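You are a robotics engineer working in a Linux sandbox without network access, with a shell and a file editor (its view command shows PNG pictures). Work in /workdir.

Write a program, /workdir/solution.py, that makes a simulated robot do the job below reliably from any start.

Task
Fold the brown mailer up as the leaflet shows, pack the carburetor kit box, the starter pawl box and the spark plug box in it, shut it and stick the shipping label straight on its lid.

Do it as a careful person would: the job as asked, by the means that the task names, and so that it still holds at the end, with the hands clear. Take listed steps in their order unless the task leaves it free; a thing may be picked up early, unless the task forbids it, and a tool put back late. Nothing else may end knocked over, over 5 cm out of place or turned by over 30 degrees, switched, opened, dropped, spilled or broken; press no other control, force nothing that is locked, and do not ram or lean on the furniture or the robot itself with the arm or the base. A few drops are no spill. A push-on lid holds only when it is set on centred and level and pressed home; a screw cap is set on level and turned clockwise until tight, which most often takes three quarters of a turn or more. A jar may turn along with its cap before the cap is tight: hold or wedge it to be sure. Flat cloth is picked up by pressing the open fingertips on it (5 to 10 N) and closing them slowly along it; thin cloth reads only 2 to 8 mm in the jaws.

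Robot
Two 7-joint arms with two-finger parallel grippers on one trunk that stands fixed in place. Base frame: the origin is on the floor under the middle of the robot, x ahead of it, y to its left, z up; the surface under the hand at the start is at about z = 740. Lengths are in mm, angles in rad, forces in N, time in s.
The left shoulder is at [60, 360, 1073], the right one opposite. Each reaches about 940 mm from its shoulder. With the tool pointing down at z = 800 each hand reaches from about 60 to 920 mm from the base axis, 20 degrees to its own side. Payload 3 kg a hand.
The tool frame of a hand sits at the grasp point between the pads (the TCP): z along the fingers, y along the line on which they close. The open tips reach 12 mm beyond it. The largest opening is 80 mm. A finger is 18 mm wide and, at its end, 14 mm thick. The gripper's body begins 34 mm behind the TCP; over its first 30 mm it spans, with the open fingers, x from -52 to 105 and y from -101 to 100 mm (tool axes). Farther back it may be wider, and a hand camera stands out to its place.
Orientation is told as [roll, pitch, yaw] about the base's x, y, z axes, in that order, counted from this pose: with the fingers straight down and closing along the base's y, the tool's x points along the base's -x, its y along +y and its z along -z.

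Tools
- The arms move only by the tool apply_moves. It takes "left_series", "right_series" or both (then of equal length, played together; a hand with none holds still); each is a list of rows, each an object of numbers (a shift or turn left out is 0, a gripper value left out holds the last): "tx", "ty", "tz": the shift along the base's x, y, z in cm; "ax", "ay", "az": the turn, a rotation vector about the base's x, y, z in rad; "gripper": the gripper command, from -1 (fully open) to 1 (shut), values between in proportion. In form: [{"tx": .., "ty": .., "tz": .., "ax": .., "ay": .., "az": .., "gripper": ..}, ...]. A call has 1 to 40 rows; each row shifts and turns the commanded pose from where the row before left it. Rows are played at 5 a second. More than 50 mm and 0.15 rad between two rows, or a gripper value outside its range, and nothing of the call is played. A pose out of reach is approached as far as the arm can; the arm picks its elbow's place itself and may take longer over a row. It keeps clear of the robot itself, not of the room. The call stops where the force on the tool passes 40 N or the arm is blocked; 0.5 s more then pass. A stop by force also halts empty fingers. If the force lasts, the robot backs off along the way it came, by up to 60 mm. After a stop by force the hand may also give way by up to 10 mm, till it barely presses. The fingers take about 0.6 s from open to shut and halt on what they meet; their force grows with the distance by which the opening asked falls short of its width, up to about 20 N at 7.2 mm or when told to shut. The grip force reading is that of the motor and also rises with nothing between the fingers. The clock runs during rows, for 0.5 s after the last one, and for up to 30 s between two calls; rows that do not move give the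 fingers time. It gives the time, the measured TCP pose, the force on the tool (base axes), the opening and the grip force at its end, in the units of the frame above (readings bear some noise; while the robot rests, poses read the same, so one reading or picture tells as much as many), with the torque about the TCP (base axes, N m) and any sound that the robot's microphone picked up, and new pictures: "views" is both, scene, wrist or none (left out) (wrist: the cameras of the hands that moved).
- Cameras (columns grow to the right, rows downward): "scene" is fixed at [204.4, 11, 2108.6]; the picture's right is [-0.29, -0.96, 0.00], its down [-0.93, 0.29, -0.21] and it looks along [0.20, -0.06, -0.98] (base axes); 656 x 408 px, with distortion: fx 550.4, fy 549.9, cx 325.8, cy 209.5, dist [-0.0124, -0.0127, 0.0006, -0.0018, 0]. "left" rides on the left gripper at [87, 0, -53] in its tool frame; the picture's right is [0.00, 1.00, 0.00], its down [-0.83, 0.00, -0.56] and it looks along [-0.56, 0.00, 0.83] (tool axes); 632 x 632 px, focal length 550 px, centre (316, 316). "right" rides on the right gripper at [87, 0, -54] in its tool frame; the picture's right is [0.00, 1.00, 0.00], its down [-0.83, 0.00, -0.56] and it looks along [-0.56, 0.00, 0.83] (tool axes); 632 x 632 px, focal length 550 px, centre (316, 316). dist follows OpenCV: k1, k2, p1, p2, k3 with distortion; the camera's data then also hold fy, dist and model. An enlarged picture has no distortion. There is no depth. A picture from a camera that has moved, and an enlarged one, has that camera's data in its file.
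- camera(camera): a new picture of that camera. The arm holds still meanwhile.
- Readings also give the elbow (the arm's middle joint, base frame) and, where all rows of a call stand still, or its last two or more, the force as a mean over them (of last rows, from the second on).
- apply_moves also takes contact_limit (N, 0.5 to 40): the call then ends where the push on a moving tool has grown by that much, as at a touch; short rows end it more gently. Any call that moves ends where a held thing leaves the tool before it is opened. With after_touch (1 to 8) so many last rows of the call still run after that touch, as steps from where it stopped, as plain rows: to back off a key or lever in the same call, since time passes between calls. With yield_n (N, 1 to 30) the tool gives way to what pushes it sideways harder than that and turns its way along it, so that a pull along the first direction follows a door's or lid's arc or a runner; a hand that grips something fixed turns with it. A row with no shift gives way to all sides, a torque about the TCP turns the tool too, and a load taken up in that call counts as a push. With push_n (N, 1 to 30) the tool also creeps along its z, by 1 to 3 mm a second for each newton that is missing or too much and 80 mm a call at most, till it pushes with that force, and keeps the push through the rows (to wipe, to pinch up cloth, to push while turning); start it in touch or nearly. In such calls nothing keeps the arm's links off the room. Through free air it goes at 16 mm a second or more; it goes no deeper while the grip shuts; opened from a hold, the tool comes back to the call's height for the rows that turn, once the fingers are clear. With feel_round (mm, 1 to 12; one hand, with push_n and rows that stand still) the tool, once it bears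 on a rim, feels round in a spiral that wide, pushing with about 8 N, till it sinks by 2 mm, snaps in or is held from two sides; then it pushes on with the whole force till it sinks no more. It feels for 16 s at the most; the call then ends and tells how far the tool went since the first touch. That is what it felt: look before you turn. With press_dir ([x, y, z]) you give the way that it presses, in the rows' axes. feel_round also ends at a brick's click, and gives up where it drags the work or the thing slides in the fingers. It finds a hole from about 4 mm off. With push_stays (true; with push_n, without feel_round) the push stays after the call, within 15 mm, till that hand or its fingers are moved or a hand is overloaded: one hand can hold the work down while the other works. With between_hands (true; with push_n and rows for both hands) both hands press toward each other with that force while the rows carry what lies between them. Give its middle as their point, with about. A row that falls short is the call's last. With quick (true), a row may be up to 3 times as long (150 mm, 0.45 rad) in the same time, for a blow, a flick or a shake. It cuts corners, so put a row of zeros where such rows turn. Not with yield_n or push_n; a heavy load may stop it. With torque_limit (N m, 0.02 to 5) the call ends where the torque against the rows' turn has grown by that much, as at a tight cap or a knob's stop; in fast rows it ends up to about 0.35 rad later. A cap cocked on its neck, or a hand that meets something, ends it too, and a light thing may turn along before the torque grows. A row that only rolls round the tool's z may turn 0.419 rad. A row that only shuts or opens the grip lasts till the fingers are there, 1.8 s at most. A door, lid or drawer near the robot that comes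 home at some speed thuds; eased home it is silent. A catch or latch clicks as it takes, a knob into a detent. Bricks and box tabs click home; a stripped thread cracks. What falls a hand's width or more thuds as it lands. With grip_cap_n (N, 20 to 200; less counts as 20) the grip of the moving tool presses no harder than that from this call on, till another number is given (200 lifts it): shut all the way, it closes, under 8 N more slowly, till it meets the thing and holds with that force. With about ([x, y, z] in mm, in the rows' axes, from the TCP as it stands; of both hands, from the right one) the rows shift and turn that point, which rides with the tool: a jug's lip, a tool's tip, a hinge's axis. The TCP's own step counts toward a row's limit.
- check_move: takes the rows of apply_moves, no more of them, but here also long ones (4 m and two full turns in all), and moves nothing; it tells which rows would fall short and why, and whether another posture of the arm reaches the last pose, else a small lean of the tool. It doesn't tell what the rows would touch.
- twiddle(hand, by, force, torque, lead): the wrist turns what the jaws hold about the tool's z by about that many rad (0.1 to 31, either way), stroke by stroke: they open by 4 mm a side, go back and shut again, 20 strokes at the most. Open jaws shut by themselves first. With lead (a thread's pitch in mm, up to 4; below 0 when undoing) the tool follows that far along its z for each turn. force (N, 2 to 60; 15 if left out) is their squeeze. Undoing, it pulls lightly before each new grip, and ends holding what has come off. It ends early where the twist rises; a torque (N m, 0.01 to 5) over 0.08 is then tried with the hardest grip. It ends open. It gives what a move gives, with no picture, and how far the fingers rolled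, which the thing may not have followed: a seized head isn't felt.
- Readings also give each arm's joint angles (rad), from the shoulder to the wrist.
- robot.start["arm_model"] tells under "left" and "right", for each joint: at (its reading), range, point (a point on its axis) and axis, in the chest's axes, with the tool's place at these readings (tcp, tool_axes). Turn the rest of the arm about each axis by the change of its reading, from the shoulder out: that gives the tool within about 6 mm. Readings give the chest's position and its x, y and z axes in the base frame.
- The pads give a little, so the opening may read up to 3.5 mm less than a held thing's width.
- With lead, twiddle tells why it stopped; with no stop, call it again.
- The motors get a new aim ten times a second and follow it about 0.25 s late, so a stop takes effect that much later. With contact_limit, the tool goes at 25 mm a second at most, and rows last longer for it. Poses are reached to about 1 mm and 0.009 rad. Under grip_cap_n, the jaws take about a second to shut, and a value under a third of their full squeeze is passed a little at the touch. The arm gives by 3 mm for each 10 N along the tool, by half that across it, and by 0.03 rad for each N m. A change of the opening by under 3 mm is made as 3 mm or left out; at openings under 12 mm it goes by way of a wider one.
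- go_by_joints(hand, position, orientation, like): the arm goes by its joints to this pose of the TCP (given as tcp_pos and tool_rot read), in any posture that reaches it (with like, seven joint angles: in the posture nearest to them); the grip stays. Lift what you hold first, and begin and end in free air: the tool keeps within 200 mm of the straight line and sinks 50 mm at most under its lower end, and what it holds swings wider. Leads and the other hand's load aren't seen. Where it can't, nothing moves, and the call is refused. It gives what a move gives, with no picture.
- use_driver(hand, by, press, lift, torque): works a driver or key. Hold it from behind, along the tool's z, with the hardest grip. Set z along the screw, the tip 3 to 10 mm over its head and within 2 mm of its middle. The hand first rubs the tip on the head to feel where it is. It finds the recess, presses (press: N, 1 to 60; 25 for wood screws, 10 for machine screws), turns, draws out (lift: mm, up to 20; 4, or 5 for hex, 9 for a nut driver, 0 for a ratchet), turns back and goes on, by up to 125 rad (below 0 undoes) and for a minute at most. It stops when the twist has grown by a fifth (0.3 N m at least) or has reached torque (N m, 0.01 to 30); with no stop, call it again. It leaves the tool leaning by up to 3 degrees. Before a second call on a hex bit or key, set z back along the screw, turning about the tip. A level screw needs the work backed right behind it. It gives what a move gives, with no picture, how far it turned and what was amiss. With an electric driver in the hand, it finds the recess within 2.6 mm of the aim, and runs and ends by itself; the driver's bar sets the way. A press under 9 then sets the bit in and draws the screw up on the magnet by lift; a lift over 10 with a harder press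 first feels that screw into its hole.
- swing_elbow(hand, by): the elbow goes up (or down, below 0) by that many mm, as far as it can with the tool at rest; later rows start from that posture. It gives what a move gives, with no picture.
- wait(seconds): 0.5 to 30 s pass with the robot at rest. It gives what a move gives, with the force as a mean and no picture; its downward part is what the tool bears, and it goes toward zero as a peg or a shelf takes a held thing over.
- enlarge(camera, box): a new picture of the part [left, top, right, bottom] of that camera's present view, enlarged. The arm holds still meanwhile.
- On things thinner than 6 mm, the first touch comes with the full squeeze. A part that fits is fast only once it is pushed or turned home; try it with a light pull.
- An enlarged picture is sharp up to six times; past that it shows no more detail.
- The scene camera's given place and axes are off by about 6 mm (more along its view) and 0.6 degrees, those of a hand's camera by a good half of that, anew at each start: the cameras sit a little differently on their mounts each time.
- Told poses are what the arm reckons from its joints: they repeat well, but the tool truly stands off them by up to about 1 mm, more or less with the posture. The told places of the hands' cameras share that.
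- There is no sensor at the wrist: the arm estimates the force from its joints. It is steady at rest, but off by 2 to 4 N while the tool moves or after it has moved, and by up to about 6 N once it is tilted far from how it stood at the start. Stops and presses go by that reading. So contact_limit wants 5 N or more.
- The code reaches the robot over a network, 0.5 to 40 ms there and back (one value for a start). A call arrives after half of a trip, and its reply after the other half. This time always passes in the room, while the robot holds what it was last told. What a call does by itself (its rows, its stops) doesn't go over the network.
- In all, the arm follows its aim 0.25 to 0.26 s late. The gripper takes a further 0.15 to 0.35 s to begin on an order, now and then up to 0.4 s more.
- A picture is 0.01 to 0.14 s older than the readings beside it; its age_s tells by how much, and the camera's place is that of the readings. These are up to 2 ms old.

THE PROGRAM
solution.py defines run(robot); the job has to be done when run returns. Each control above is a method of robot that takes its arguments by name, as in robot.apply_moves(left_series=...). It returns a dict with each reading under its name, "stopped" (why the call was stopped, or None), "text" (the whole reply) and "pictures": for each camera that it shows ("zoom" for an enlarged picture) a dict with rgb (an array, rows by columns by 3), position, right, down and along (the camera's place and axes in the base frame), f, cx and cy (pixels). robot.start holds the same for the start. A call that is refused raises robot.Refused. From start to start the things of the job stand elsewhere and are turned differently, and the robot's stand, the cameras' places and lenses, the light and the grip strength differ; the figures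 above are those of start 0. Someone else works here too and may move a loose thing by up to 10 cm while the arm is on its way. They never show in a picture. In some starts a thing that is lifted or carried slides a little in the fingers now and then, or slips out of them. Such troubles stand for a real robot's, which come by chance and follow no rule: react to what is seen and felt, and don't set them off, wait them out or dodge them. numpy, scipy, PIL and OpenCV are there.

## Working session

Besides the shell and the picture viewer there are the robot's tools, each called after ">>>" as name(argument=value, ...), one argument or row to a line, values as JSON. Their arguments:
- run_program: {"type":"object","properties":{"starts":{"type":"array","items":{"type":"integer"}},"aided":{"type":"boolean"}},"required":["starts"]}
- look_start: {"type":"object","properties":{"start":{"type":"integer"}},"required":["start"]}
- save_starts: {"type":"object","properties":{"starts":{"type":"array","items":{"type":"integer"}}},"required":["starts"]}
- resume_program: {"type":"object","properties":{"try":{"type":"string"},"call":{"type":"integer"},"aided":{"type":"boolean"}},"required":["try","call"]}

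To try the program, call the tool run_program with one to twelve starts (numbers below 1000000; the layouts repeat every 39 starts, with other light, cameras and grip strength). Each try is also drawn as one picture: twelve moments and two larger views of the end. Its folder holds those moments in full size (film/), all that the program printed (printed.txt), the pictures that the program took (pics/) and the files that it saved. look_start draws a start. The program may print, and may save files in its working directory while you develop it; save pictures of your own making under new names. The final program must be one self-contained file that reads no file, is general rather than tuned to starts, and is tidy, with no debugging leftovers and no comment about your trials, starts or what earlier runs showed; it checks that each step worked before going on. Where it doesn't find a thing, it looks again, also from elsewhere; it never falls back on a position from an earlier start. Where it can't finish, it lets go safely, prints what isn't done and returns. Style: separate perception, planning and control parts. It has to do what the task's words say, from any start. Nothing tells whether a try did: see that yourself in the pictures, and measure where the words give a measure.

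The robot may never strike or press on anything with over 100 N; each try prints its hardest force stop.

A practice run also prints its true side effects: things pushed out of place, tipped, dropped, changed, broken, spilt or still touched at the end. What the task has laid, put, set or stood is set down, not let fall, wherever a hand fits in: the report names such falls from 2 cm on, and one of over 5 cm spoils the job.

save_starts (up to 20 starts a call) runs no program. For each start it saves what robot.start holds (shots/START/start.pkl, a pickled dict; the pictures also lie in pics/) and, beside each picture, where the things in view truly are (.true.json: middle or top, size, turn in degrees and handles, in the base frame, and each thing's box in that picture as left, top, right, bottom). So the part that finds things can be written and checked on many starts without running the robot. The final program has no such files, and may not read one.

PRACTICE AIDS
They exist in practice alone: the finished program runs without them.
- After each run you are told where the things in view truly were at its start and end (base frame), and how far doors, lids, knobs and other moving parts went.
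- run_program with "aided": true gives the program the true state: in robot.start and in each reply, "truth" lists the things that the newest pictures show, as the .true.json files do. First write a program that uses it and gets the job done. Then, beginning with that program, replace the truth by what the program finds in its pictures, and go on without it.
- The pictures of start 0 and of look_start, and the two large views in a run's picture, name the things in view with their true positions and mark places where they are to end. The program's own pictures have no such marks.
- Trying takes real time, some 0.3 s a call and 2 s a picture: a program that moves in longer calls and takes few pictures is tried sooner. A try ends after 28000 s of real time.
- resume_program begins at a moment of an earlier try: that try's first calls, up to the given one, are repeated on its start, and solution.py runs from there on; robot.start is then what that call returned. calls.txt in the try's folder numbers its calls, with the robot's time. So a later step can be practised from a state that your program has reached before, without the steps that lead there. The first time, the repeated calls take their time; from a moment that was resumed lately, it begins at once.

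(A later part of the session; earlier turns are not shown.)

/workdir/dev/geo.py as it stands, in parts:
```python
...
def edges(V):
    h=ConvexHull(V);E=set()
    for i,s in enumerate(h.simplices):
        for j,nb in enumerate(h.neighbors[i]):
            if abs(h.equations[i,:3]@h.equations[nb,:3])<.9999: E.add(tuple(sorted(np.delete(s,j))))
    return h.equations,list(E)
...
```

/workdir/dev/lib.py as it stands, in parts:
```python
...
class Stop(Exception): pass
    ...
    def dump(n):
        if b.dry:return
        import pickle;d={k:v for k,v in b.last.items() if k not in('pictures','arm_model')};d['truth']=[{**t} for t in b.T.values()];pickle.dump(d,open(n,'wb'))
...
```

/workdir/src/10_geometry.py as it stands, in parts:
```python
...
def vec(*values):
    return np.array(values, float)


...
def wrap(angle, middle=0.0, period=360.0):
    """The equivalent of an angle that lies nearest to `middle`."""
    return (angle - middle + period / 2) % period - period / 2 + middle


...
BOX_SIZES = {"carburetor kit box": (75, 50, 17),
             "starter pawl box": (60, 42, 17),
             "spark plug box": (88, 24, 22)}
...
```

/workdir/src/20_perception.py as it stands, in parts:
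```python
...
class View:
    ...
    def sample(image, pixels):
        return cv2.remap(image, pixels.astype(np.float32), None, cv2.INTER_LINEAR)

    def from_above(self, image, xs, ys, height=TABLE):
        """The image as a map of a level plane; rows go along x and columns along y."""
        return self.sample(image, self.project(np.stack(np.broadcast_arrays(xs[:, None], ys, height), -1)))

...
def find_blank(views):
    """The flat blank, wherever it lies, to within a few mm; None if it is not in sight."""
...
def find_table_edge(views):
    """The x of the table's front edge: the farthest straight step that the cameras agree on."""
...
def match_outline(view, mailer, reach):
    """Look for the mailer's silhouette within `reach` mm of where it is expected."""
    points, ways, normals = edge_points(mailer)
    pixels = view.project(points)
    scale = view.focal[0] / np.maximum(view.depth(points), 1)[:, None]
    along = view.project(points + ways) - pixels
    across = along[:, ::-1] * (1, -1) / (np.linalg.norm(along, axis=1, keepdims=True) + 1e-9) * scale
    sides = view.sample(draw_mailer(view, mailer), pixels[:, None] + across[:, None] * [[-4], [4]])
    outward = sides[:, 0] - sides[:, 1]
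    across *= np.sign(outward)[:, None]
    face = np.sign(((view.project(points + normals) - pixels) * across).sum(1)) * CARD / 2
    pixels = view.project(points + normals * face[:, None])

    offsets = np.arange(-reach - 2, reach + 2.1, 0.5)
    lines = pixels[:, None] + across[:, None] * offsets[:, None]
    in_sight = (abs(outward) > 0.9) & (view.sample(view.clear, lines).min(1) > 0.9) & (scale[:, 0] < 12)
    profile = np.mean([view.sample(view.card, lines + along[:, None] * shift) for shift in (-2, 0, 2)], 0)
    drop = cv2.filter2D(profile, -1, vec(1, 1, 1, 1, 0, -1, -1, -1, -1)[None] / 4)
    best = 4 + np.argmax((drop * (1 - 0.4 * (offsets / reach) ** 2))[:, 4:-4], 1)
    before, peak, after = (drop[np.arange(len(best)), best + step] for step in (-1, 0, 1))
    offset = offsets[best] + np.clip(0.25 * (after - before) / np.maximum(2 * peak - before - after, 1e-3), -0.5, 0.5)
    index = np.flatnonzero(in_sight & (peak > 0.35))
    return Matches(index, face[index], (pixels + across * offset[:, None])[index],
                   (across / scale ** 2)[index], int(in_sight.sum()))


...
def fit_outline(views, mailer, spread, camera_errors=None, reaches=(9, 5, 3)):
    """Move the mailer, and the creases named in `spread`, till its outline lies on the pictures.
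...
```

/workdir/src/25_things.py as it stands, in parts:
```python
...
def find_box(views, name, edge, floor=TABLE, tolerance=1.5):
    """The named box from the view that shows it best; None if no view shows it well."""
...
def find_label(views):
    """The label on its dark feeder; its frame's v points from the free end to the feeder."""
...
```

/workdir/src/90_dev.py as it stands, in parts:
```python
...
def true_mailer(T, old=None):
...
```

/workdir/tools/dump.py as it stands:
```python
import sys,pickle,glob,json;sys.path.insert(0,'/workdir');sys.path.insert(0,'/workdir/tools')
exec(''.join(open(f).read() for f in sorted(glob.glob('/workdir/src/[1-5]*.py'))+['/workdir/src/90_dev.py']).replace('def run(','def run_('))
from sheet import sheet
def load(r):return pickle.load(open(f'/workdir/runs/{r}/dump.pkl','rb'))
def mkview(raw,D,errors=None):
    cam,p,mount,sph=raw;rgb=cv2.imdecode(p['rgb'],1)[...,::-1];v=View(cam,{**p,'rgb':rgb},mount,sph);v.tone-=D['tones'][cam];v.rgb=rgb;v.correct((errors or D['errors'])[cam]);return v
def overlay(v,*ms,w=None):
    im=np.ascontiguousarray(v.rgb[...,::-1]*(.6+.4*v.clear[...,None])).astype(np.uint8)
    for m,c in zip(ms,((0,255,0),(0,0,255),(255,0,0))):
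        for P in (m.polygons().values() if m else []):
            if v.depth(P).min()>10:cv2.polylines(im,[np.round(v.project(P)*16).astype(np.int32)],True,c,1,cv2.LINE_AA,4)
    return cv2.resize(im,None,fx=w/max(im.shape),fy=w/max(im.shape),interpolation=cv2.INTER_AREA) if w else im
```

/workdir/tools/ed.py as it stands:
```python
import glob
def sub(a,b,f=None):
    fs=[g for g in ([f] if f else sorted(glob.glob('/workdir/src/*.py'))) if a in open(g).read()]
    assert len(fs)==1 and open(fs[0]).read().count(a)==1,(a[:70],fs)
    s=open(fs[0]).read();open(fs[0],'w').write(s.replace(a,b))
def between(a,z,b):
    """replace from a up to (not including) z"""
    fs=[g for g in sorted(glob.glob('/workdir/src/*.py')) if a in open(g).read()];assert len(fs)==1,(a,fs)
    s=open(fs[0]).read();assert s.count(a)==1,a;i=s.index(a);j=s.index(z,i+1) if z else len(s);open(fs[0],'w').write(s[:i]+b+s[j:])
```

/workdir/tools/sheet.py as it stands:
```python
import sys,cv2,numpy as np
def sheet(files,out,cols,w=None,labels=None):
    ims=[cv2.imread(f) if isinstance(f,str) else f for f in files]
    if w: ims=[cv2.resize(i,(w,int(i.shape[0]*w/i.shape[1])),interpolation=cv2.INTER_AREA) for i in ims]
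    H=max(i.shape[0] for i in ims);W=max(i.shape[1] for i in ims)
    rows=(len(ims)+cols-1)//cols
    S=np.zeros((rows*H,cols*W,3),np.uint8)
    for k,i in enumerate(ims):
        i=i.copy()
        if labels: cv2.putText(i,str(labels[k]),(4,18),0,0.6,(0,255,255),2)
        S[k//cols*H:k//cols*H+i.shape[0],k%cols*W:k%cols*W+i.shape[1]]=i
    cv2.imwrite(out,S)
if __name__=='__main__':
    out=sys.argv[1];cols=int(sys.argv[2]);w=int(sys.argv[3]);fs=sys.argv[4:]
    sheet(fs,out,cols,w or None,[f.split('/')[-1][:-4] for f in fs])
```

View /workdir/v/a.png

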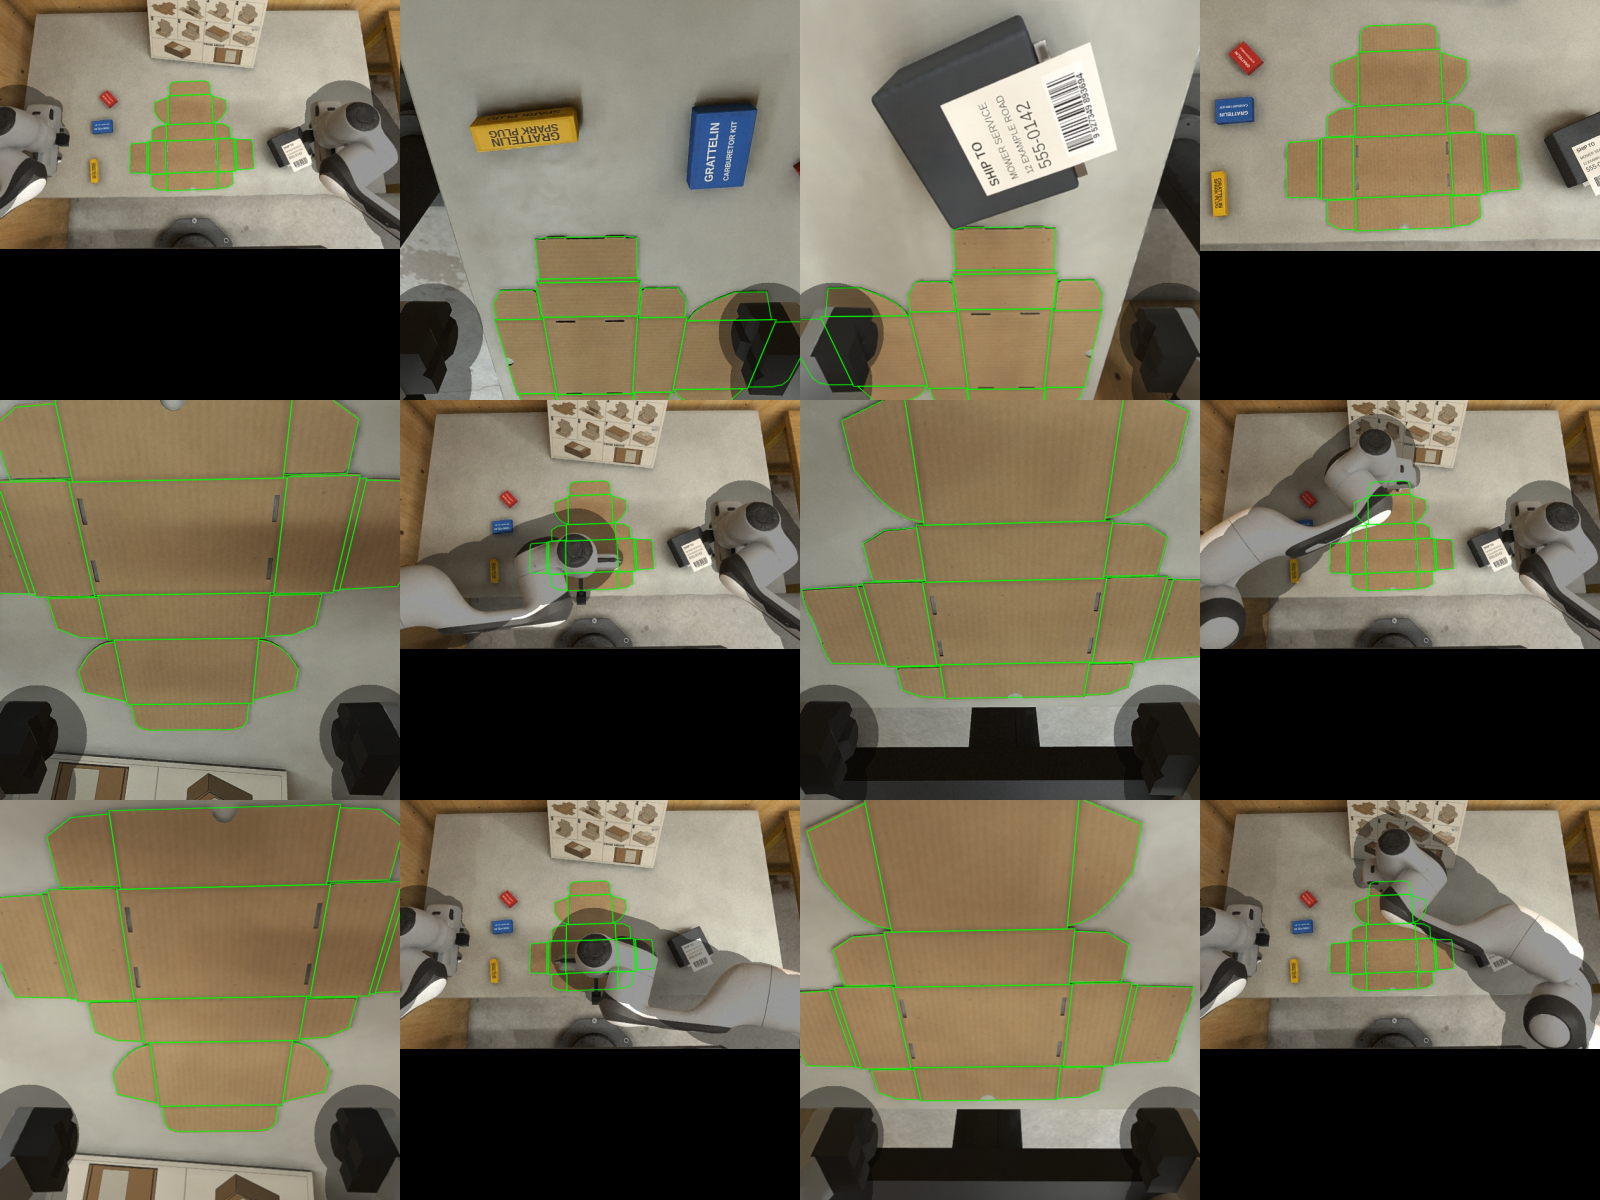

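```bash
cd /workdir; cat > /tmp/e.py <<'E'
import sys;sys.path.insert(0,'/workdir/tools')
from ed import *
sub('''    in_sight = (abs(outward) > 0.9) & (view.sample(view.clear, lines).min(1) > 0.9) & (scale[:, 0] < 12)
''','''    in_sight = ((abs(outward) > 0.9) & (view.sample(view.clear, lines).min(1) > 0.9)
                & (scale[:, 0] > 0.6) & (scale[:, 0] < 12))
''')
E
python3 /tmp/e.py; cat > /tmp/t8.py <<'E'
exec(open('/workdir/tools/dump.py').read())
ims=[];EE=json.load(open('tools/edges.json'))
for n in(2,14,19,24,25,27,35):
    D=load(f'065_start{n}');V=[mkview(r,D) for _,r in D['shots']];b=find_blank(V[:3]);err=dict(D['errors']);t0=time.time()
    m,f=fit_outline(V,b,{},err,(25,12,6,3,3));T={}
    for t in D['trace']:T.update(t['truth'])
    e=find_table_edge(V);L=find_label(V);t=T['shipping label'];B={k:find_box(V,k,e) for k in BOX_SIZES}
    print(n,vec(*m[:3])-true_mailer(T)[:3],round(f,2),e,EE[str(n)],L.origin-t['centre'],L.yaw-t['yaw'],[b and (vec(b.x,b.y,wrap(b.yaw,T[k]['yaw'],180))-[*T[k]['centre'][:2],T[k]['yaw']]).round().tolist() for k,b in B.items()],round(time.time()-t0,1),list(T)[-3:])
    xs,ys=np.arange(e+700,e-50,-2.5),np.arange(500,-500,-2.5);im=np.ascontiguousarray(V[0].from_above(V[0].rgb,xs,ys)[...,::-1])
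    for k in(400,500,600):cv2.line(im,(0,int((700-k)/2.5)),(400,int((700-k)/2.5)),(0,255,0))
    ims.append(im)
sheet(ims,'v/a.png',4)
E
python3 /tmp/t8.py; grep -l leaflet shots/*/pics/*.true.json | wc -l
```

```text
2 [ 0.4 -0.5  0.4] 0.94 303.0 297.5 [0.9 1.  0. ] 0.0 [[-1.0, -1.0, 0.0], [-2.0, 1.0, 0.0], [-2.0, -1.0, 1.0]] 1.0 ['left front ear', 'tuck flap', 'leaflet']
14 [-0.9  0.3  0. ] 0.96 253.0 257.0 [-1.4  1.3  0. ] 0.0 [[-1.0, -1.0, -2.0], [-0.0, -1.0, 1.0], [-2.0, 0.0, 0.0]] 1.0 ['left front ear', 'front wall', 'leaflet']
19 [-0.4  2.1 -0.4] 0.86 405.0 383.0 [0.  1.9 0. ] 0.0 [[-1.0, 2.0, 0.0], [-1.0, 1.0, 1.0], [-0.0, 2.0, 0.0]] 1.2 ['left outer wall', 'left wall top', 'left inner wall']
24 [ 0.7 -0.3  0.3] 0.95 355.0 339.5 [1.3 0.6 0. ] 0.0 [[-1.0, -1.0, 1.0], [-0.0, -0.0, 0.0], [-0.0, -1.0, 0.0]] 1.1 ['right front ear', 'left lid wing', 'tuck flap']
25 [ 0.9 -0.1  0. ] 0.97 405.0 399.5 [ 1.6 -0.1  0. ] -0.5 [[1.0, -0.0, -0.0], [1.0, -1.0, 1.0], [-1.0, 1.0, -0.0]] 1.0 ['right back ear', 'front wall', 'left front ear']
27 [ 0.5 -0.2 -0.2] 0.94 305.0 300.5 [-0.4 -0.   0. ] -0.5 [[1.0, -2.0, 1.0], [1.0, -2.0, 1.0], [2.0, -1.0, 0.0]] 1.0 ['lid', 'tuck flap', 'leaflet']
35 [-0.9  1.2 -0. ] 0.84 453.0 450 [-1.7  0.9  0. ] 0.0 [[2.0, 0.0, -2.0], [1.0, 2.0, -2.0], [1.0, 2.0, -4.0]] 1.0 ['front wall', 'left lid wing', 'tuck flap']
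3
```

View /workdir/v/a.png

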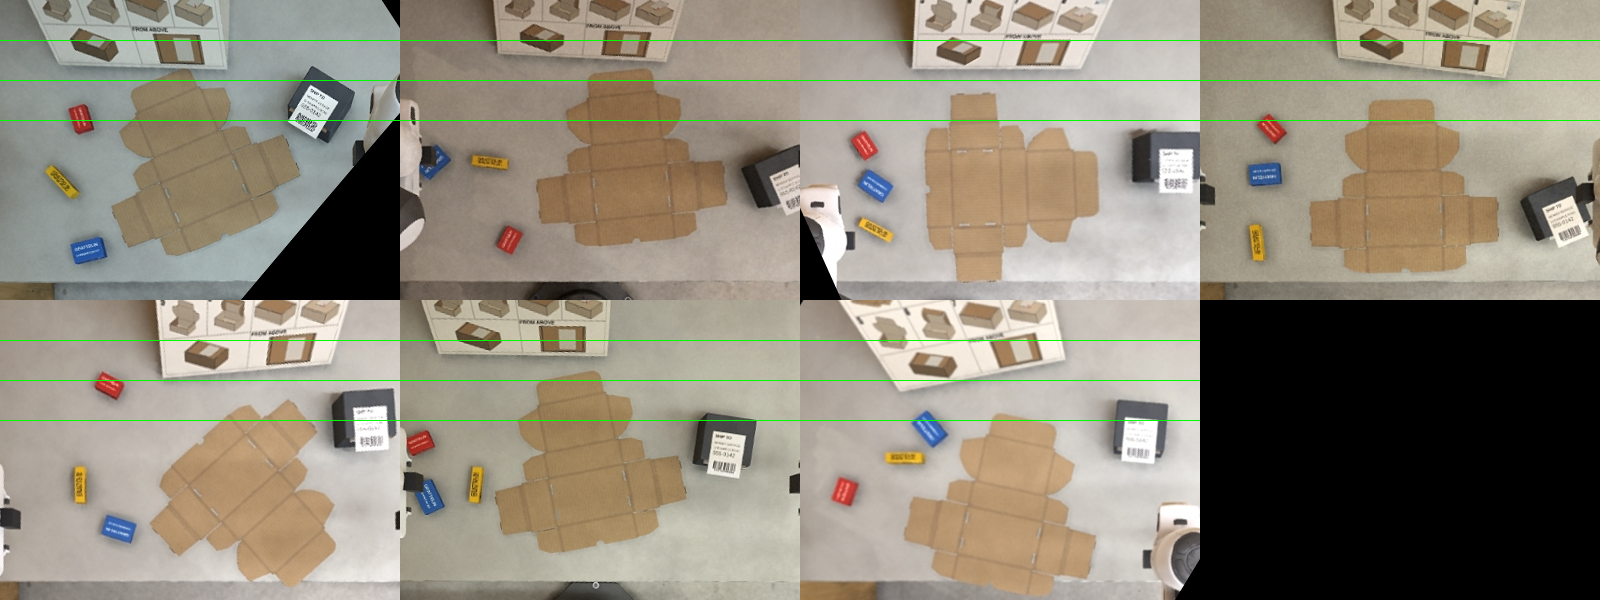

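```bash
cd /workdir && cat mk.sh && wc -l src/*.py && cat src/50_job.py
```

```text
#!/bin/bash
# mk.sh "TRUTH=2;UNTIL=99;ATTEMPTS=1" [run:step ...]   |   mk.sh final
cd /workdir
if [ "$1" = final ]; then cat src/[1-5]*.py > solution.py; else
cat src/[1-5]*.py src/90_dev.py > solution.py; echo "TRUTH=1;UNTIL=99;$1" >> solution.py; shift
python3 - "$@" >> solution.py <<'P'
import sys,pickle,zlib,base64,glob
S=[]
for a in sys.argv[1:]:
    r,i,*k=a.split(':');st=[s for s in pickle.load(open(f'runs/{r}/states.pkl','rb')) if s['step']==int(i)][int(k[0]) if k else 0];S.append(st);print(r,'call',st['n'],st['clock'],file=sys.stderr)
print(f"STATES=pickle.loads(zlib.decompress(base64.b64decode({base64.b64encode(zlib.compress(pickle.dumps(S)))!r})))")
P
fi
python3 -m py_compile solution.py && echo ok
  360 src/10_geometry.py
  252 src/20_perception.py
    6 src/22_track.py
   74 src/25_things.py
   45 src/28_eyes.py
  460 src/30_planning.py
  150 src/40_control.py
  517 src/50_job.py
   79 src/90_dev.py
 1943 total


# ======================================================================================
# The job
# ======================================================================================

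ENDS = {-1: "front", 1: "back"}
ATTEMPTS = 3


class Workplace:
    """What is known of the things on the table, and the motions that several steps share."""

    def __init__(self, robot):
        self.arms = Arms(robot)
        self.eyes = Eyes(self.arms)
        self.mailer = self.edge = self.label = self.places = None
        self.boxes, self.packed = {}, {}

    def frame(self, hand):
        return self.mailer.frame.of(hand)

    def fold(self, crease):
        return self.mailer.folds[crease]

    @property
    def feeder(self):
        return self.label.outline(FEEDER)

    def look(self, worked=None):
        """Find the mailer anew; `worked` gives the expected angles of creases that have moved."""
        expected = self.mailer.folded(worked or {})
        mailer = track_mailer(self.eyes.around(expected), expected, worked or {})
        if mailer is None:
            raise Failed("the mailer is not where it was expected")
        self.mailer = mailer

    def check(self, crease, least):
        if self.fold(crease) < least:
            raise Failed(f"the {crease} stays at {self.fold(crease):.0f} degrees")

    def view_from(self, hand, target, turn, height=260):
        self.arms.travel(hand, viewing_pose(hand, target, turn, height))
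        return [self.eyes.take(hand), self.eyes.take("scene")]

    def search(self, finder, views, hand):
        """What `finder` finds in the views, or else in new ones from all over this hand's side."""
        found = finder(views)
        for x, y in itertools.product((480, 700), (430, 230)):
            if found is None:
                views = views + self.view_from(hand, (x, -SIDE[hand] * y), 90, 300)
                found = finder(views)
        if found is None:
            raise Failed("it is nowhere to be seen")
        return found

    def stand_by(self, *hands):
        for hand in hands:
            pose = standby_pose(hand, self.mailer, self.arms.aim[hand].width)
            if np.linalg.norm(pose.p - self.arms.aim[hand].p) > 15:
                self.arms.travel(hand, pose)

    def go_round(self, hand, pose):
        """Travel to a pose, round the lid if that stands up."""
        path = round_the_lid(hand, self.mailer, self.arms.aim[hand], pose)
        self.arms.travel(hand, *path if self.fold("back wall") > 20 else [pose])

    def press(self, hand, pose, force):
        """Hold the card down; `pose` has the fingertips at the table's height."""
        self.arms.travel(hand, pose + 125 * Z)
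        self.arms.go(hand, *[pose + height * Z for height in (90, 60, 40, 29, 22)])
        self.arms.hold_down(hand, force)

    def pinch(self, hand):
        """Take the front wall; returns the frame in which the hand holds it."""
        frame = self.frame(hand)
        self.arms.travel(hand, wall_pinch(frame, 40, height=120), swivel=40)
        self.arms.go(hand, wall_pinch(frame, 40, height=70), wall_pinch(frame, 36), step=15)
        self.arms.go(hand, *[wall_pinch(frame, width) for width in (18, 18, 8, 8, 8, 0, 0, 0, 0)])
        if not 1.5 < self.arms.width(hand) < 4.5:
            raise Failed("the fingers missed the front wall")
        return frame

    def unpinch(self, hand, frame):
        self.arms.go(hand, *[wall_pinch(frame, 30)] * 4, wall_pinch(frame, 30, height=130), step=25)

    def shift(self, hand, frame, place):
        """Slide the pinched mailer along the table; returns the frame in which the hand now holds it."""
        goal = Mailer(*place, -90, self.mailer.folds)
        if np.hypot(goal.x - self.mailer.x, goal.y - self.mailer.y) < 12 and abs(wrap(self.mailer.yaw + 90)) < 4:
            return frame
        self.arms.go(hand, wall_pinch(goal.frame.of(hand), 0), step=8, turn=2)
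        self.mailer = goal
        return goal.frame.of(hand)

    def back_off(self):
        """Let go, and get both hands clear of the work."""
        for hand in HANDS:
            try:
                self.arms.resume_from_measured(hand)
                self.arms.grip(hand, min(self.arms.width(hand) + 24, 80))
                if self.arms.aim[hand].p[2] < TABLE + 250:
                    self.arms.go(hand, self.arms.aim[hand].drawn_back(70), step=15)
                self.arms.lift(hand, max(TABLE + 190 - self.arms.aim[hand].p[2], 15))
            except Failed as failure:
                print(f"The {hand} hand is held up: {failure}")
        for hand in sorted(HANDS, key=lambda hand: self.arms.aim[hand].p[1] * SIDE[hand]):
            self.arms.travel(hand, standby_pose(hand, self.mailer, 80) if self.mailer else rest_pose(hand))


class Job(Workplace):
    """The steps of the job. Each checks its result, and can be begun again after `back_off`."""

    def steps(self):
        step = functools.partial
        return [("find the things", self.survey),
                ("slide the blank to the table's edge", self.place_blank),
                ("fold the front wall up", self.fold_front_wall),
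                ("raise the lid", self.raise_lid),
                ("fold the back wall up", self.fold_back_wall),
                *[(f"fold the {hand} {ENDS[end]} ear in", step(self.fold_ear, hand, end))
                  for hand in ("right", "left") for end in (1, -1)],
                *[(f"roll the {hand} side in", step(self.roll_side, hand)) for hand in HANDS],
                *[(f"pack the {name}", step(self.pack, name)) for name in BOX_SIZES],
                *[(f"fold the {hand} lid wing in", step(self.fold_wing, hand)) for hand in HANDS],
                ("fold the tuck flap", self.fold_flap),
                ("shut the lid", self.shut_lid),
                ("stick the label on the lid", self.stick_label)]

    # ---- finding the things, and sliding the blank

    def survey(self):
        for hand in HANDS:
            self.arms.unfold(hand, rest_pose(hand))
        views = [self.eyes.take(camera) for camera in ("scene", *HANDS)]
        blank = self.search(find_blank, views, "left")
        views.append(self.eyes.close_up(blank.corners))
        for hand in HANDS:
            for turn in (0, 180):
                views += self.view_from(hand, place_of(blank)[:2], turn)
            self.arms.travel(hand, rest_pose(hand))
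        self.mailer = self.eyes.calibrate(views, blank)
        if self.mailer is None:
            raise Failed("the pictures of the blank do not agree")
        self.edge = find_table_edge(views)
        self.label = self.search(find_label, views, "right")
        for name in BOX_SIZES:
            self.boxes[name] = self.search(lambda views: find_box(views, name, self.edge), views, "left")

    def place_blank(self):
        self.places = plan_work_places(self.edge, self.feeder, self.mailer.y)
        for _ in range(8):
            path = plan_slide(place_of(self.mailer), self.places, self.edge, self.feeder, self.boxes.values())
            hindering = np.flatnonzero(boxes_in_the_way(path, self.places, self.boxes.values()))
            if len(hindering):
                self.park_box(list(self.boxes)[hindering[0]], path)
            elif np.all(abs(path[-1] - path[0]) < (6, 15, 3)):
                return
            else:
                self.stroke(path)
        raise Failed("the blank does not follow the hands")

    def stroke(self, path):
        """Slide the blank under both hands, along as much of the path as they can follow."""
        count, grasp = plan_stroke(path, self.edge, self.feeder)
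        if count < 2:
            raise Failed("the hands find no place on the blank")
        hovering = pressing_poses(path[0], grasp, 150)
        for hand in sorted(HANDS, key=lambda hand: -np.linalg.norm(hovering[hand].p - self.arms.aim[OTHER[hand]].p)):
            self.arms.travel(hand, hovering[hand])
        self.look()
        if np.linalg.norm(wrap(place_of(self.mailer) - path[0])) > 8:
            return
        self.arms.move({hand: [pose + height * Z for height in (110, 70, 40, 24, 16)]
                        for hand, pose in pressing_poses(path[0], grasp, 0).items()})
        self.arms.move({hand: [self.arms.aim[hand]] * 8 for hand in HANDS}, push_n=8, **DOWNWARD)
        poses = {hand: [pressing_poses(place, grasp, 0)[hand] for place in path[:count]] for hand in HANDS}
        self.arms.move({hand: [pose + (self.arms.aim[hand].p - poses[hand][0].p) for pose in poses[hand][1:]]
                        for hand in HANDS}, step=16, push_n=8, **DOWNWARD)
        self.arms.move({hand: [self.arms.aim[hand] + height * Z for height in (12, 160)] for hand in HANDS})
        for hand in HANDS:
            self.arms.resume_from_measured(hand)
        self.mailer = blank_at(path[count - 1])
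        self.look()

    # ---- the small boxes

    def find_box_again(self, name):
        """The box as seen from close above it, and the hand that stands there."""
        box = self.boxes[name]
        for _ in range(4):
            hand = "left" if box.y > self.mailer.y - 100 else "right"
            if np.linalg.norm(self.arms.aim[hand].p[:2] - box[:2]) > 110:
                self.go_round(hand, box_grasp(hand, box, 125, 16))
            else:
                self.arms.travel(hand, box_grasp(hand, box, 125, 16))
            views = [self.eyes.take(hand), self.eyes.take("scene")]
            seen = self.search(lambda views: find_box(views, name, self.edge), views, hand)
            self.boxes[name] = seen
            if np.linalg.norm(box_grasp(hand, seen, 125, 16).p - self.arms.aim[hand].p) < 25:
                return seen, hand
            box = seen
        raise Failed(f"the {name} does not keep still")

    def pick_box(self, name):
        """Lift a box; returns the hand that holds it."""
        for opening in (16, 10, 16, 10):
            box, hand = self.find_box_again(name)
            self.arms.go(hand, box_grasp(hand, box, 80, opening), box_grasp(hand, box, 28, opening), step=25)
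            if not self.arms.go(hand, box_grasp(hand, box, 0, opening), step=5, contact_limit=8)["stopped"]:
                self.arms.grip(hand, box.size[1] - 8)
                if abs(self.arms.width(hand) - box.size[1]) < 5:
                    self.arms.go(hand, box_grasp(hand, box, 105, -8), step=22, carrying=True)
                    return hand
                self.arms.grip(hand, box.size[1] + opening)
            self.arms.lift(hand, 100)
        raise Failed(f"the fingers do not get hold of the {name}")

    def carry(self, hand, box, pose):
        self.go_round(hand, pose)
        if self.arms.width(hand) < box.size[1] - 5.5:
            raise Dropped("the box has slipped out of the fingers")

    def park_box(self, name, path):
        others = [box for other, box in self.boxes.items() if other != name]
        spot = plan_parking(self.boxes[name], others, path, self.places, self.edge)
        if spot is None:
            raise Failed(f"there is no room for the {name}")
        for hand in HANDS:
            self.arms.travel(hand, rest_pose(hand))
        hand = self.pick_box(name)
        spot = self.boxes[name]._replace(x=spot.x, y=spot.y)
        self.carry(hand, spot, box_grasp(hand, spot, 60, -8))
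        self.arms.go(hand, *[box_grasp(hand, spot, above, -8) for above in (35, 18, 9, 4, 2)], carrying=True)
        self.boxes[name] = spot
        self.arms.go(hand, *[box_grasp(hand, spot, 2, 16)] * 4, box_grasp(hand, spot, 125, 16), step=30)

    def pack(self, name):
        hand = self.pick_box(name)
        box, frame = self.boxes[name], self.mailer.frame
        shut, opened = box.size[1] - 8, box.size[1] + 12
        self.carry(hand, box, packing_pose(frame, name, 95, shut))
        self.arms.go(hand, *[packing_pose(frame, name, above, shut) for above in (70, 45, 25, 13, 6, 2, 0)],
                     carrying=True)
        self.arms.go(hand, *[packing_pose(frame, name, 0, opened)] * 4, packing_pose(frame, name, 125, opened),
                     step=25)
        self.look()

    # ---- the front and back walls

    def fold_front_wall(self):
        frame = self.frame("right")
        outside = behind(frame, -1, WALL_CREASE + WALL + 12, 0, 33)
        self.stand_by("left")
        self.arms.travel("right", outside + 110 * Z, ready_for=on_wall(frame, -1, 70))
        self.press("left", self.frame("left").pose(-30, 33, 0, 180, (14, 24)), 18)
        self.arms.go("right", *[outside + height * Z for height in (75, 45, 28, 20)])
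        if self.arms.go("right", outside + -18 * Z, step=5, contact_limit=7)["stopped"]:
            raise Failed("the blank does not overhang the table")
        self.arms.go("right", *[under_front_wall(frame, angle) for angle in (0, 8, 18, 30, 42, 52)],
                     *[on_wall(frame, -1, angle) for angle in range(70, 151, 10)], step=8)
        self.arms.wait(6)
        self.arms.go("right", *[on_wall(frame, -1, angle) for angle in (125, 100, 70)], step=15)
        self.arms.lift("right", 90)
        self.arms.lift("left", 130)
        self.arms.travel("left", scoop(self.frame("left"), 125, 150))
        self.look({"front wall": 84})
        self.check("front wall", 72)

    def raise_lid(self):
        """Tip the blank to get a finger under the tuck flap, and swing that up."""
        self.arms.travel("left", scoop(self.frame("left"), 125, 150))
        held = self.shift("right", self.pinch("right"), self.places.back)
        self.look()
        frame = self.frame("left")
        self.arms.move({"right": [wall_pinch(held, 0, roll) for roll in (4, 8, 11, 14, 14, 14)],
                        "left": [scoop(frame, *place) for place in
                                 ((120, 130), (115, 110), (108, 90), (100, 70), (92, 14), (62, 12))]}, step=10, turn=4)
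        self.arms.move({"right": [wall_pinch(held, 0, roll) for roll in (10, 5, 0, 0)],
                        "left": [scoop(frame, 62, 14), *[scoop_swing(frame, angle) for angle in (12, 16, 21)]]},
                       step=7, turn=2.5)
        self.unpinch("right", held)
        self.press("right", held.pose(-20, -30, 0, 0, (0, -10)), 18)
        self.arms.go("left", *[scoop_swing(frame, angle) for angle in range(25, 106, 5)], step=10)
        self.arms.wait(4)
        self.arms.go("left", *[behind_flap(frame, angle) for angle in (100, 88, 75, 65, 55, 44)], step=15)
        self.look({"back wall": 50, "lid": 10, "tuck flap": 0})
        self.check("back wall", 35)

    def fold_back_wall(self):
        frame = self.frame("left")
        if self.arms.force("right")[2] < 9:
            self.press("right", self.frame("right").pose(-20, -30, 0, 0, (0, -10)), 18)
        way = way_behind_lid(frame, self.mailer.folds)
        self.arms.go("left", *way, step=15)
        self.arms.go("left", *[on_wall(frame, 1, angle) for angle in (80, 90, 100, 110, 120, 130, 140, 145, 150)],
                     step=5)
        self.arms.wait(10)
        self.arms.go("left", *[on_wall(frame, 1, angle) for angle in (130, 110, 90, 70)],
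                     behind(frame, 1, 162, 45, 30), leanest("left", lambda lean: behind(frame, 1, 222, 160, lean), 20),
                     step=12)
        self.arms.go("left", self.arms.aim["left"] + frame.way(230, -20, 20))
        self.arms.lift("right", 140)
        self.stand_by("right", "left")
        self.look({"back wall": 75, "lid": -22, "tuck flap": 0})
        self.check("back wall", 60)
        if np.linalg.norm(vec(*self.places.sides) - self.mailer[:2]) > 12:
            self.unpinch("right", self.shift("right", self.pinch("right"), self.places.sides))
            self.stand_by("right")
            self.look()

    # ---- the ears and the sides

    def fold_ear(self, hand, end):
        other, ear = OTHER[hand], f"{hand} {ENDS[end]} ear"
        frame, wall, first = self.frame(hand), self.fold(f"{ENDS[end]} wall"), self.fold(ear) - 8
        start = on_ear(frame, end, wall, first, 7)
        self.arms.travel(hand, start.drawn_back(130), swivel=55 if end > 0 else 30)
        if end > 0:
            self.press(other, strip_holder(self.frame(other), 0), 12)
        else:
            held = self.pinch(other)
            self.arms.go(other, wall_pinch(held, 0) + -3.5 * Z)
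        self.arms.go(hand, *[start.drawn_back(distance) for distance in (95, 60, 36, 20, 9, 0)])
        self.arms.go(hand, *[on_ear(frame, end, wall, angle) for angle in range(0, 151, 15) if angle > first], step=8)
        self.arms.wait(6)
        self.arms.go(hand, *[on_ear(frame, end, wall, angle) for angle in (130, 110, 90, 70)],
                     on_ear(frame, end, wall, 70, 6), step=12)
        self.arms.go(hand, self.arms.aim[hand].drawn_back(65), step=25)
        self.stand_by(hand)
        if end > 0:
            self.arms.lift(other, 130)
        else:
            self.unpinch(other, held)
        self.look({ear: 88})
        self.check(ear, 72)

    def raise_side(self, hand, held):
        """The other hand tips the mailer, so that a finger gets under the side strip."""
        frame, other = self.frame(hand), OTHER[hand]
        self.arms.move({other: [wall_pinch(held, 0, roll) for roll in (4, 8, 12, 12, 12, 12)],
                        hand: [under_strip(frame, *place) for place in
                               ((250, 110), (250, 100), (250, 90), (250, 80), (242, 65), (224, 65))]}, step=10, turn=4)
        self.arms.move({other: [wall_pinch(held, 0, roll) for roll in (8, 4, 0)],
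                        hand: [under_strip(frame, u, 65) for u in (223, 220, 216)]}, turn=2)
        self.arms.go(hand, *[on_side(frame, *key) for key in SIDE_RAISING], step=8)

    def square_back_wall(self, hand):
        """Press on a back ear's top edge, and so draw the back wall upright and keep it there."""
        frame, wall = self.frame(hand), self.fold("back wall")
        self.arms.travel(hand, on_ear_top(frame, wall, 70) + frame.way(0, -25), on_ear_top(frame, wall, 35))
        self.arms.go(hand, on_ear_top(frame, wall, 8), step=9)
        options = dict(push_n=14, push_stays=True, **DOWNWARD)
        self.arms.go(hand, *[self.arms.aim[hand]] * 7, **options)
        offset = self.arms.aim[hand].p - on_ear_top(frame, wall).p
        self.arms.go(hand, *[on_ear_top(frame, angle) + offset for angle in (*np.linspace(wall, 92, 8)[1:], 92)],
                     **options)

    def roll_side(self, hand):
        other, strip = OTHER[hand], [f"{hand} {part}" for part in ("outer wall", "wall top", "inner wall")]
        first = self.fold(f"{other} inner wall") < 45
        self.arms.travel(hand, under_strip(self.frame(hand), 255, 135))
        held = self.pinch(other)
        self.look()
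        self.raise_side(hand, held)
        frame = self.frame(hand)
        if first:
            self.arms.go(hand, *[on_side(frame, *key) for key in SIDE_CREASING], step=10)
            self.unpinch(other, held)
            self.square_back_wall(other)
            self.look({"back wall": 90, strip[0]: 36, strip[1]: 3, strip[2]: 3})
            frame = self.frame(hand)
            self.arms.go(hand, on_side(frame, *SIDE_RAISING[-1]), step=8)
        for step, keys in SIDE_ROLLING:
            self.arms.go(hand, *[on_side(frame, *key) for key in keys], step=step, turn=5)
        self.arms.go(hand, *[round_side(frame, 28.5, width) for width in (19, 15, 12, 12, 0, 0, 0, 0, 0)],
                     step=7, turn=5)
        doubled = self.arms.width(hand)
        self.arms.go(hand, *[round_side(frame, height, 7) for height in (25, 22, 20, 19, 19, 19, 17.5, 17.5)])
        self.arms.go(hand, *[round_side(frame, 17.5, 12)] * 5)
        self.arms.go(hand, *[self.arms.aim[hand].grip(30)] * 4, frame.pose(96, 0, 130, width=30), step=25)
        if first:
            self.arms.lift(other, 80)
        else:
            self.arms.go(hand, frame.pose(170, -10, 150, width=30))
            self.stand_by(hand)
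            self.unpinch(other, self.shift(other, held, self.places.packing))
        self.stand_by(*HANDS)
        self.look({"back wall": 86, **dict.fromkeys(strip, 90)})
        if not 7 < doubled < 11.5 or self.fold(strip[1]) + self.fold(strip[2]) < 168:
            raise Failed("the inner wall has not locked")

    # ---- the lid

    def pinch_flap(self, hand):
        frame, lid, flap = self.frame(hand), Lid.of(self.mailer), self.fold("tuck flap")
        self.arms.travel(hand, flap_pinch(frame, lid, flap, 100, 50) + frame.way(90, -30),
                         flap_pinch(frame, lid, flap, 85, 50), swivel=40)
        self.arms.go(hand, flap_pinch(frame, lid, flap, 30, 50), step=15)
        self.arms.go(hand, *[flap_pinch(frame, lid, flap, 30, width) for width in (20, 20, 0, 0, 0, 0, 0)])
        if not 1.5 < self.arms.width(hand) < 4.5:
            raise Failed("the fingers missed the tuck flap")

    def release_flap(self, hand):
        opened = self.arms.aim[hand].grip(40)
        self.arms.go(hand, *[opened] * 4, opened.drawn_back(60), step=20)
        self.arms.go(hand, opened.drawn_back(70) + self.frame(hand).way(130, -20))

    def fold_wing(self, hand):
        wing, frame, lid = f"{hand} lid wing", self.frame(hand), Lid.of(self.mailer)
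        first = self.fold(wing) - 18
        self.stand_by(hand)
        self.pinch_flap(OTHER[hand])
        self.arms.travel(hand, on_wing(frame, lid, first, 90) + frame.way(40, -20), on_wing(frame, lid, first, 60),
                         swivel=62)
        self.arms.go(hand, on_wing(frame, lid, first), step=15)
        self.arms.go(hand, *[on_wing(frame, lid, angle) for angle in range(0, 151, 15) if angle > first], step=9)
        self.arms.wait(5)
        self.arms.go(hand, *[on_wing(frame, lid, angle) for angle in (130, 110, 90, 75)],
                     on_wing(frame, lid, 75, 70), step=14)
        self.arms.go(hand, self.arms.aim[hand] + frame.way(110, -60))
        self.stand_by(hand)
        self.release_flap(OTHER[hand])
        self.stand_by(OTHER[hand])
        self.look({wing: 90, "lid": self.fold("lid")})
        self.check(wing, 80)

    def hold_rim(self):
        frame = self.frame("right")
        self.arms.travel("right", rim_holder(frame, 120) + frame.way(20, -10), swivel=40)
        self.arms.go("right", rim_holder(frame, 80), step=9)
        self.arms.hold_down("right", 18, 8)

    def fold_flap(self):
        frame, lid, first = self.frame("left"), Lid.of(self.mailer), self.fold("tuck flap")
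        self.hold_rim()
        self.pinch_flap("left")
        self.arms.go("left", *[flap_pinch(frame, lid.at(np.interp(flap - first, (0, 50), (lid.slope, 47))), flap, 30, 0)
                               for flap in range(10, 111, 10) if flap > first])
        self.arms.wait(4)
        self.arms.go("left", *[flap_pinch(frame, lid.at(slope), flap, 30, 0)
                               for slope, flap in ((49, 100), (52, 85), (56, 68))])
        opened = self.arms.aim["left"].grip(36)
        self.arms.go("left", *[opened] * 4, opened.drawn_back(55), step=20)
        self.look({"lid": 56 - lid.wall, "tuck flap": 65})
        self.check("tuck flap", 45)

    def shut_lid(self):
        frame, lid, flap = self.frame("left"), Lid.of(self.mailer), self.fold("tuck flap")
        if self.arms.force("right")[2] < 9:
            self.hold_rim()
        self.arms.travel("left", peg(frame, lid.at(110), flap, 25, 60), peg(frame, lid, flap, 25, 45),
                         peg(frame, lid, flap, 25, 20), swivel=40)
        self.arms.go("left", *[peg(frame, lid.at(lid.slope + turned), angle, loose) for turned, angle, loose in
                               ((0, flap, 25), (4, 85, 16), (10, 100, 8), (18, 112, 2))], step=8)
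        self.arms.go("left", *[peg(frame, lid.at(slope), 112) for slope in (100, 110, 120, 130, 140, 150, 155, 160)],
                     step=9)
        pegged = self.arms.aim["left"]
        _, v, z = frame.local(pegged.p + pegged.axes @ vec(0, pegged.width / 2, TIP))
        self.arms.go("left", on_lid(frame, v - 3, z - 3, 24), on_lid(frame, -28, 80, 10), on_lid(frame, -32, 72), step=4)
        self.arms.go("left", on_lid(frame, -32, 65), step=2)
        self.arms.go("left", on_lid(frame, -32, 140), step=20)
        self.arms.lift("right", 80)
        self.stand_by(*HANDS)
        self.look({"back wall": 90, "lid": 90, "tuck flap": 90})
        if Lid.of(self.mailer).slope < 176:
            raise Failed("the lid stays open")

    # ---- the label

    def pick_label(self):
        """Take the label by the end that overhangs the feeder; returns how it is held."""
        self.arms.travel("right", viewing_pose("right", self.label.origin[:2], 90, 230))
        frame = self.label = self.search(find_label, [self.eyes.take("right"), self.eyes.take("scene")], "right")
        nip = plan_nip(self.arms.kinematics["right"], frame)
        v, z = -50 + 14 * sin(nip.lean), -14 * cos(nip.lean) - 3
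        width = (4 - z) / sin(nip.lean)
        self.arms.travel("right", nip.pose(frame, -45, 110, width), ready_for=nip.pose(frame, -40, -13))
        self.arms.go("right", nip.pose(frame, v - 22, z + 30, width), nip.pose(frame, v - 22, z, width), step=20)
        self.arms.go("right", nip.pose(frame, v, z, width), step=6)
        self.arms.go("right", nip.pose(frame, v, z + 9, width), nip.pose(frame, v, z + 14, width / 2),
                     *[nip.pose(frame, v + 2, z + 18)] * 4, step=5)
        self.arms.go("right", *[nip.pose(frame, *place) for place in ((-30, 30), (-15, 70), (-5, 130))], step=12)
        return nip

    def stick_label(self):
        nip = self.pick_label()
        frame = Frame(self.mailer.frame.point(20, 2), self.mailer.yaw, height=TABLE + RIM + 1)
        self.arms.travel("right", nip.pose(frame, -4, 140), ready_for=nip.pose(frame, -32, 14))
        self.look()
        self.arms.go("right", *[nip.pose(frame, *place) for place in ((-4, 75), (-14, 50), (-32, 14))], step=8)
        self.arms.go("right", *[nip.pose(frame, -32, 14, 16)] * 4, nip.pose(frame, -64, 16, 16),
                     nip.pose(frame, -94, 40, 16), step=7)
        self.arms.lift("right", 90)
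        self.stand_by("right")
        self.look()


def carry_out(job, steps):
    """Do the steps in turn, each up to three times; returns those that are not done."""
    for index, (name, step) in enumerate(steps):
        for _ in range(ATTEMPTS):
            try:
                step()
                break
            except Failed as failure:
                print(f"Trying to {name}: {failure}")
                job.back_off()
        else:
            return steps[index:]
    return []


def run(robot):
    job = Job(robot)
    undone = carry_out(job, job.steps())
    print("Not done: " + "; ".join(name for name, _ in undone) if undone else "The job is done.")
```

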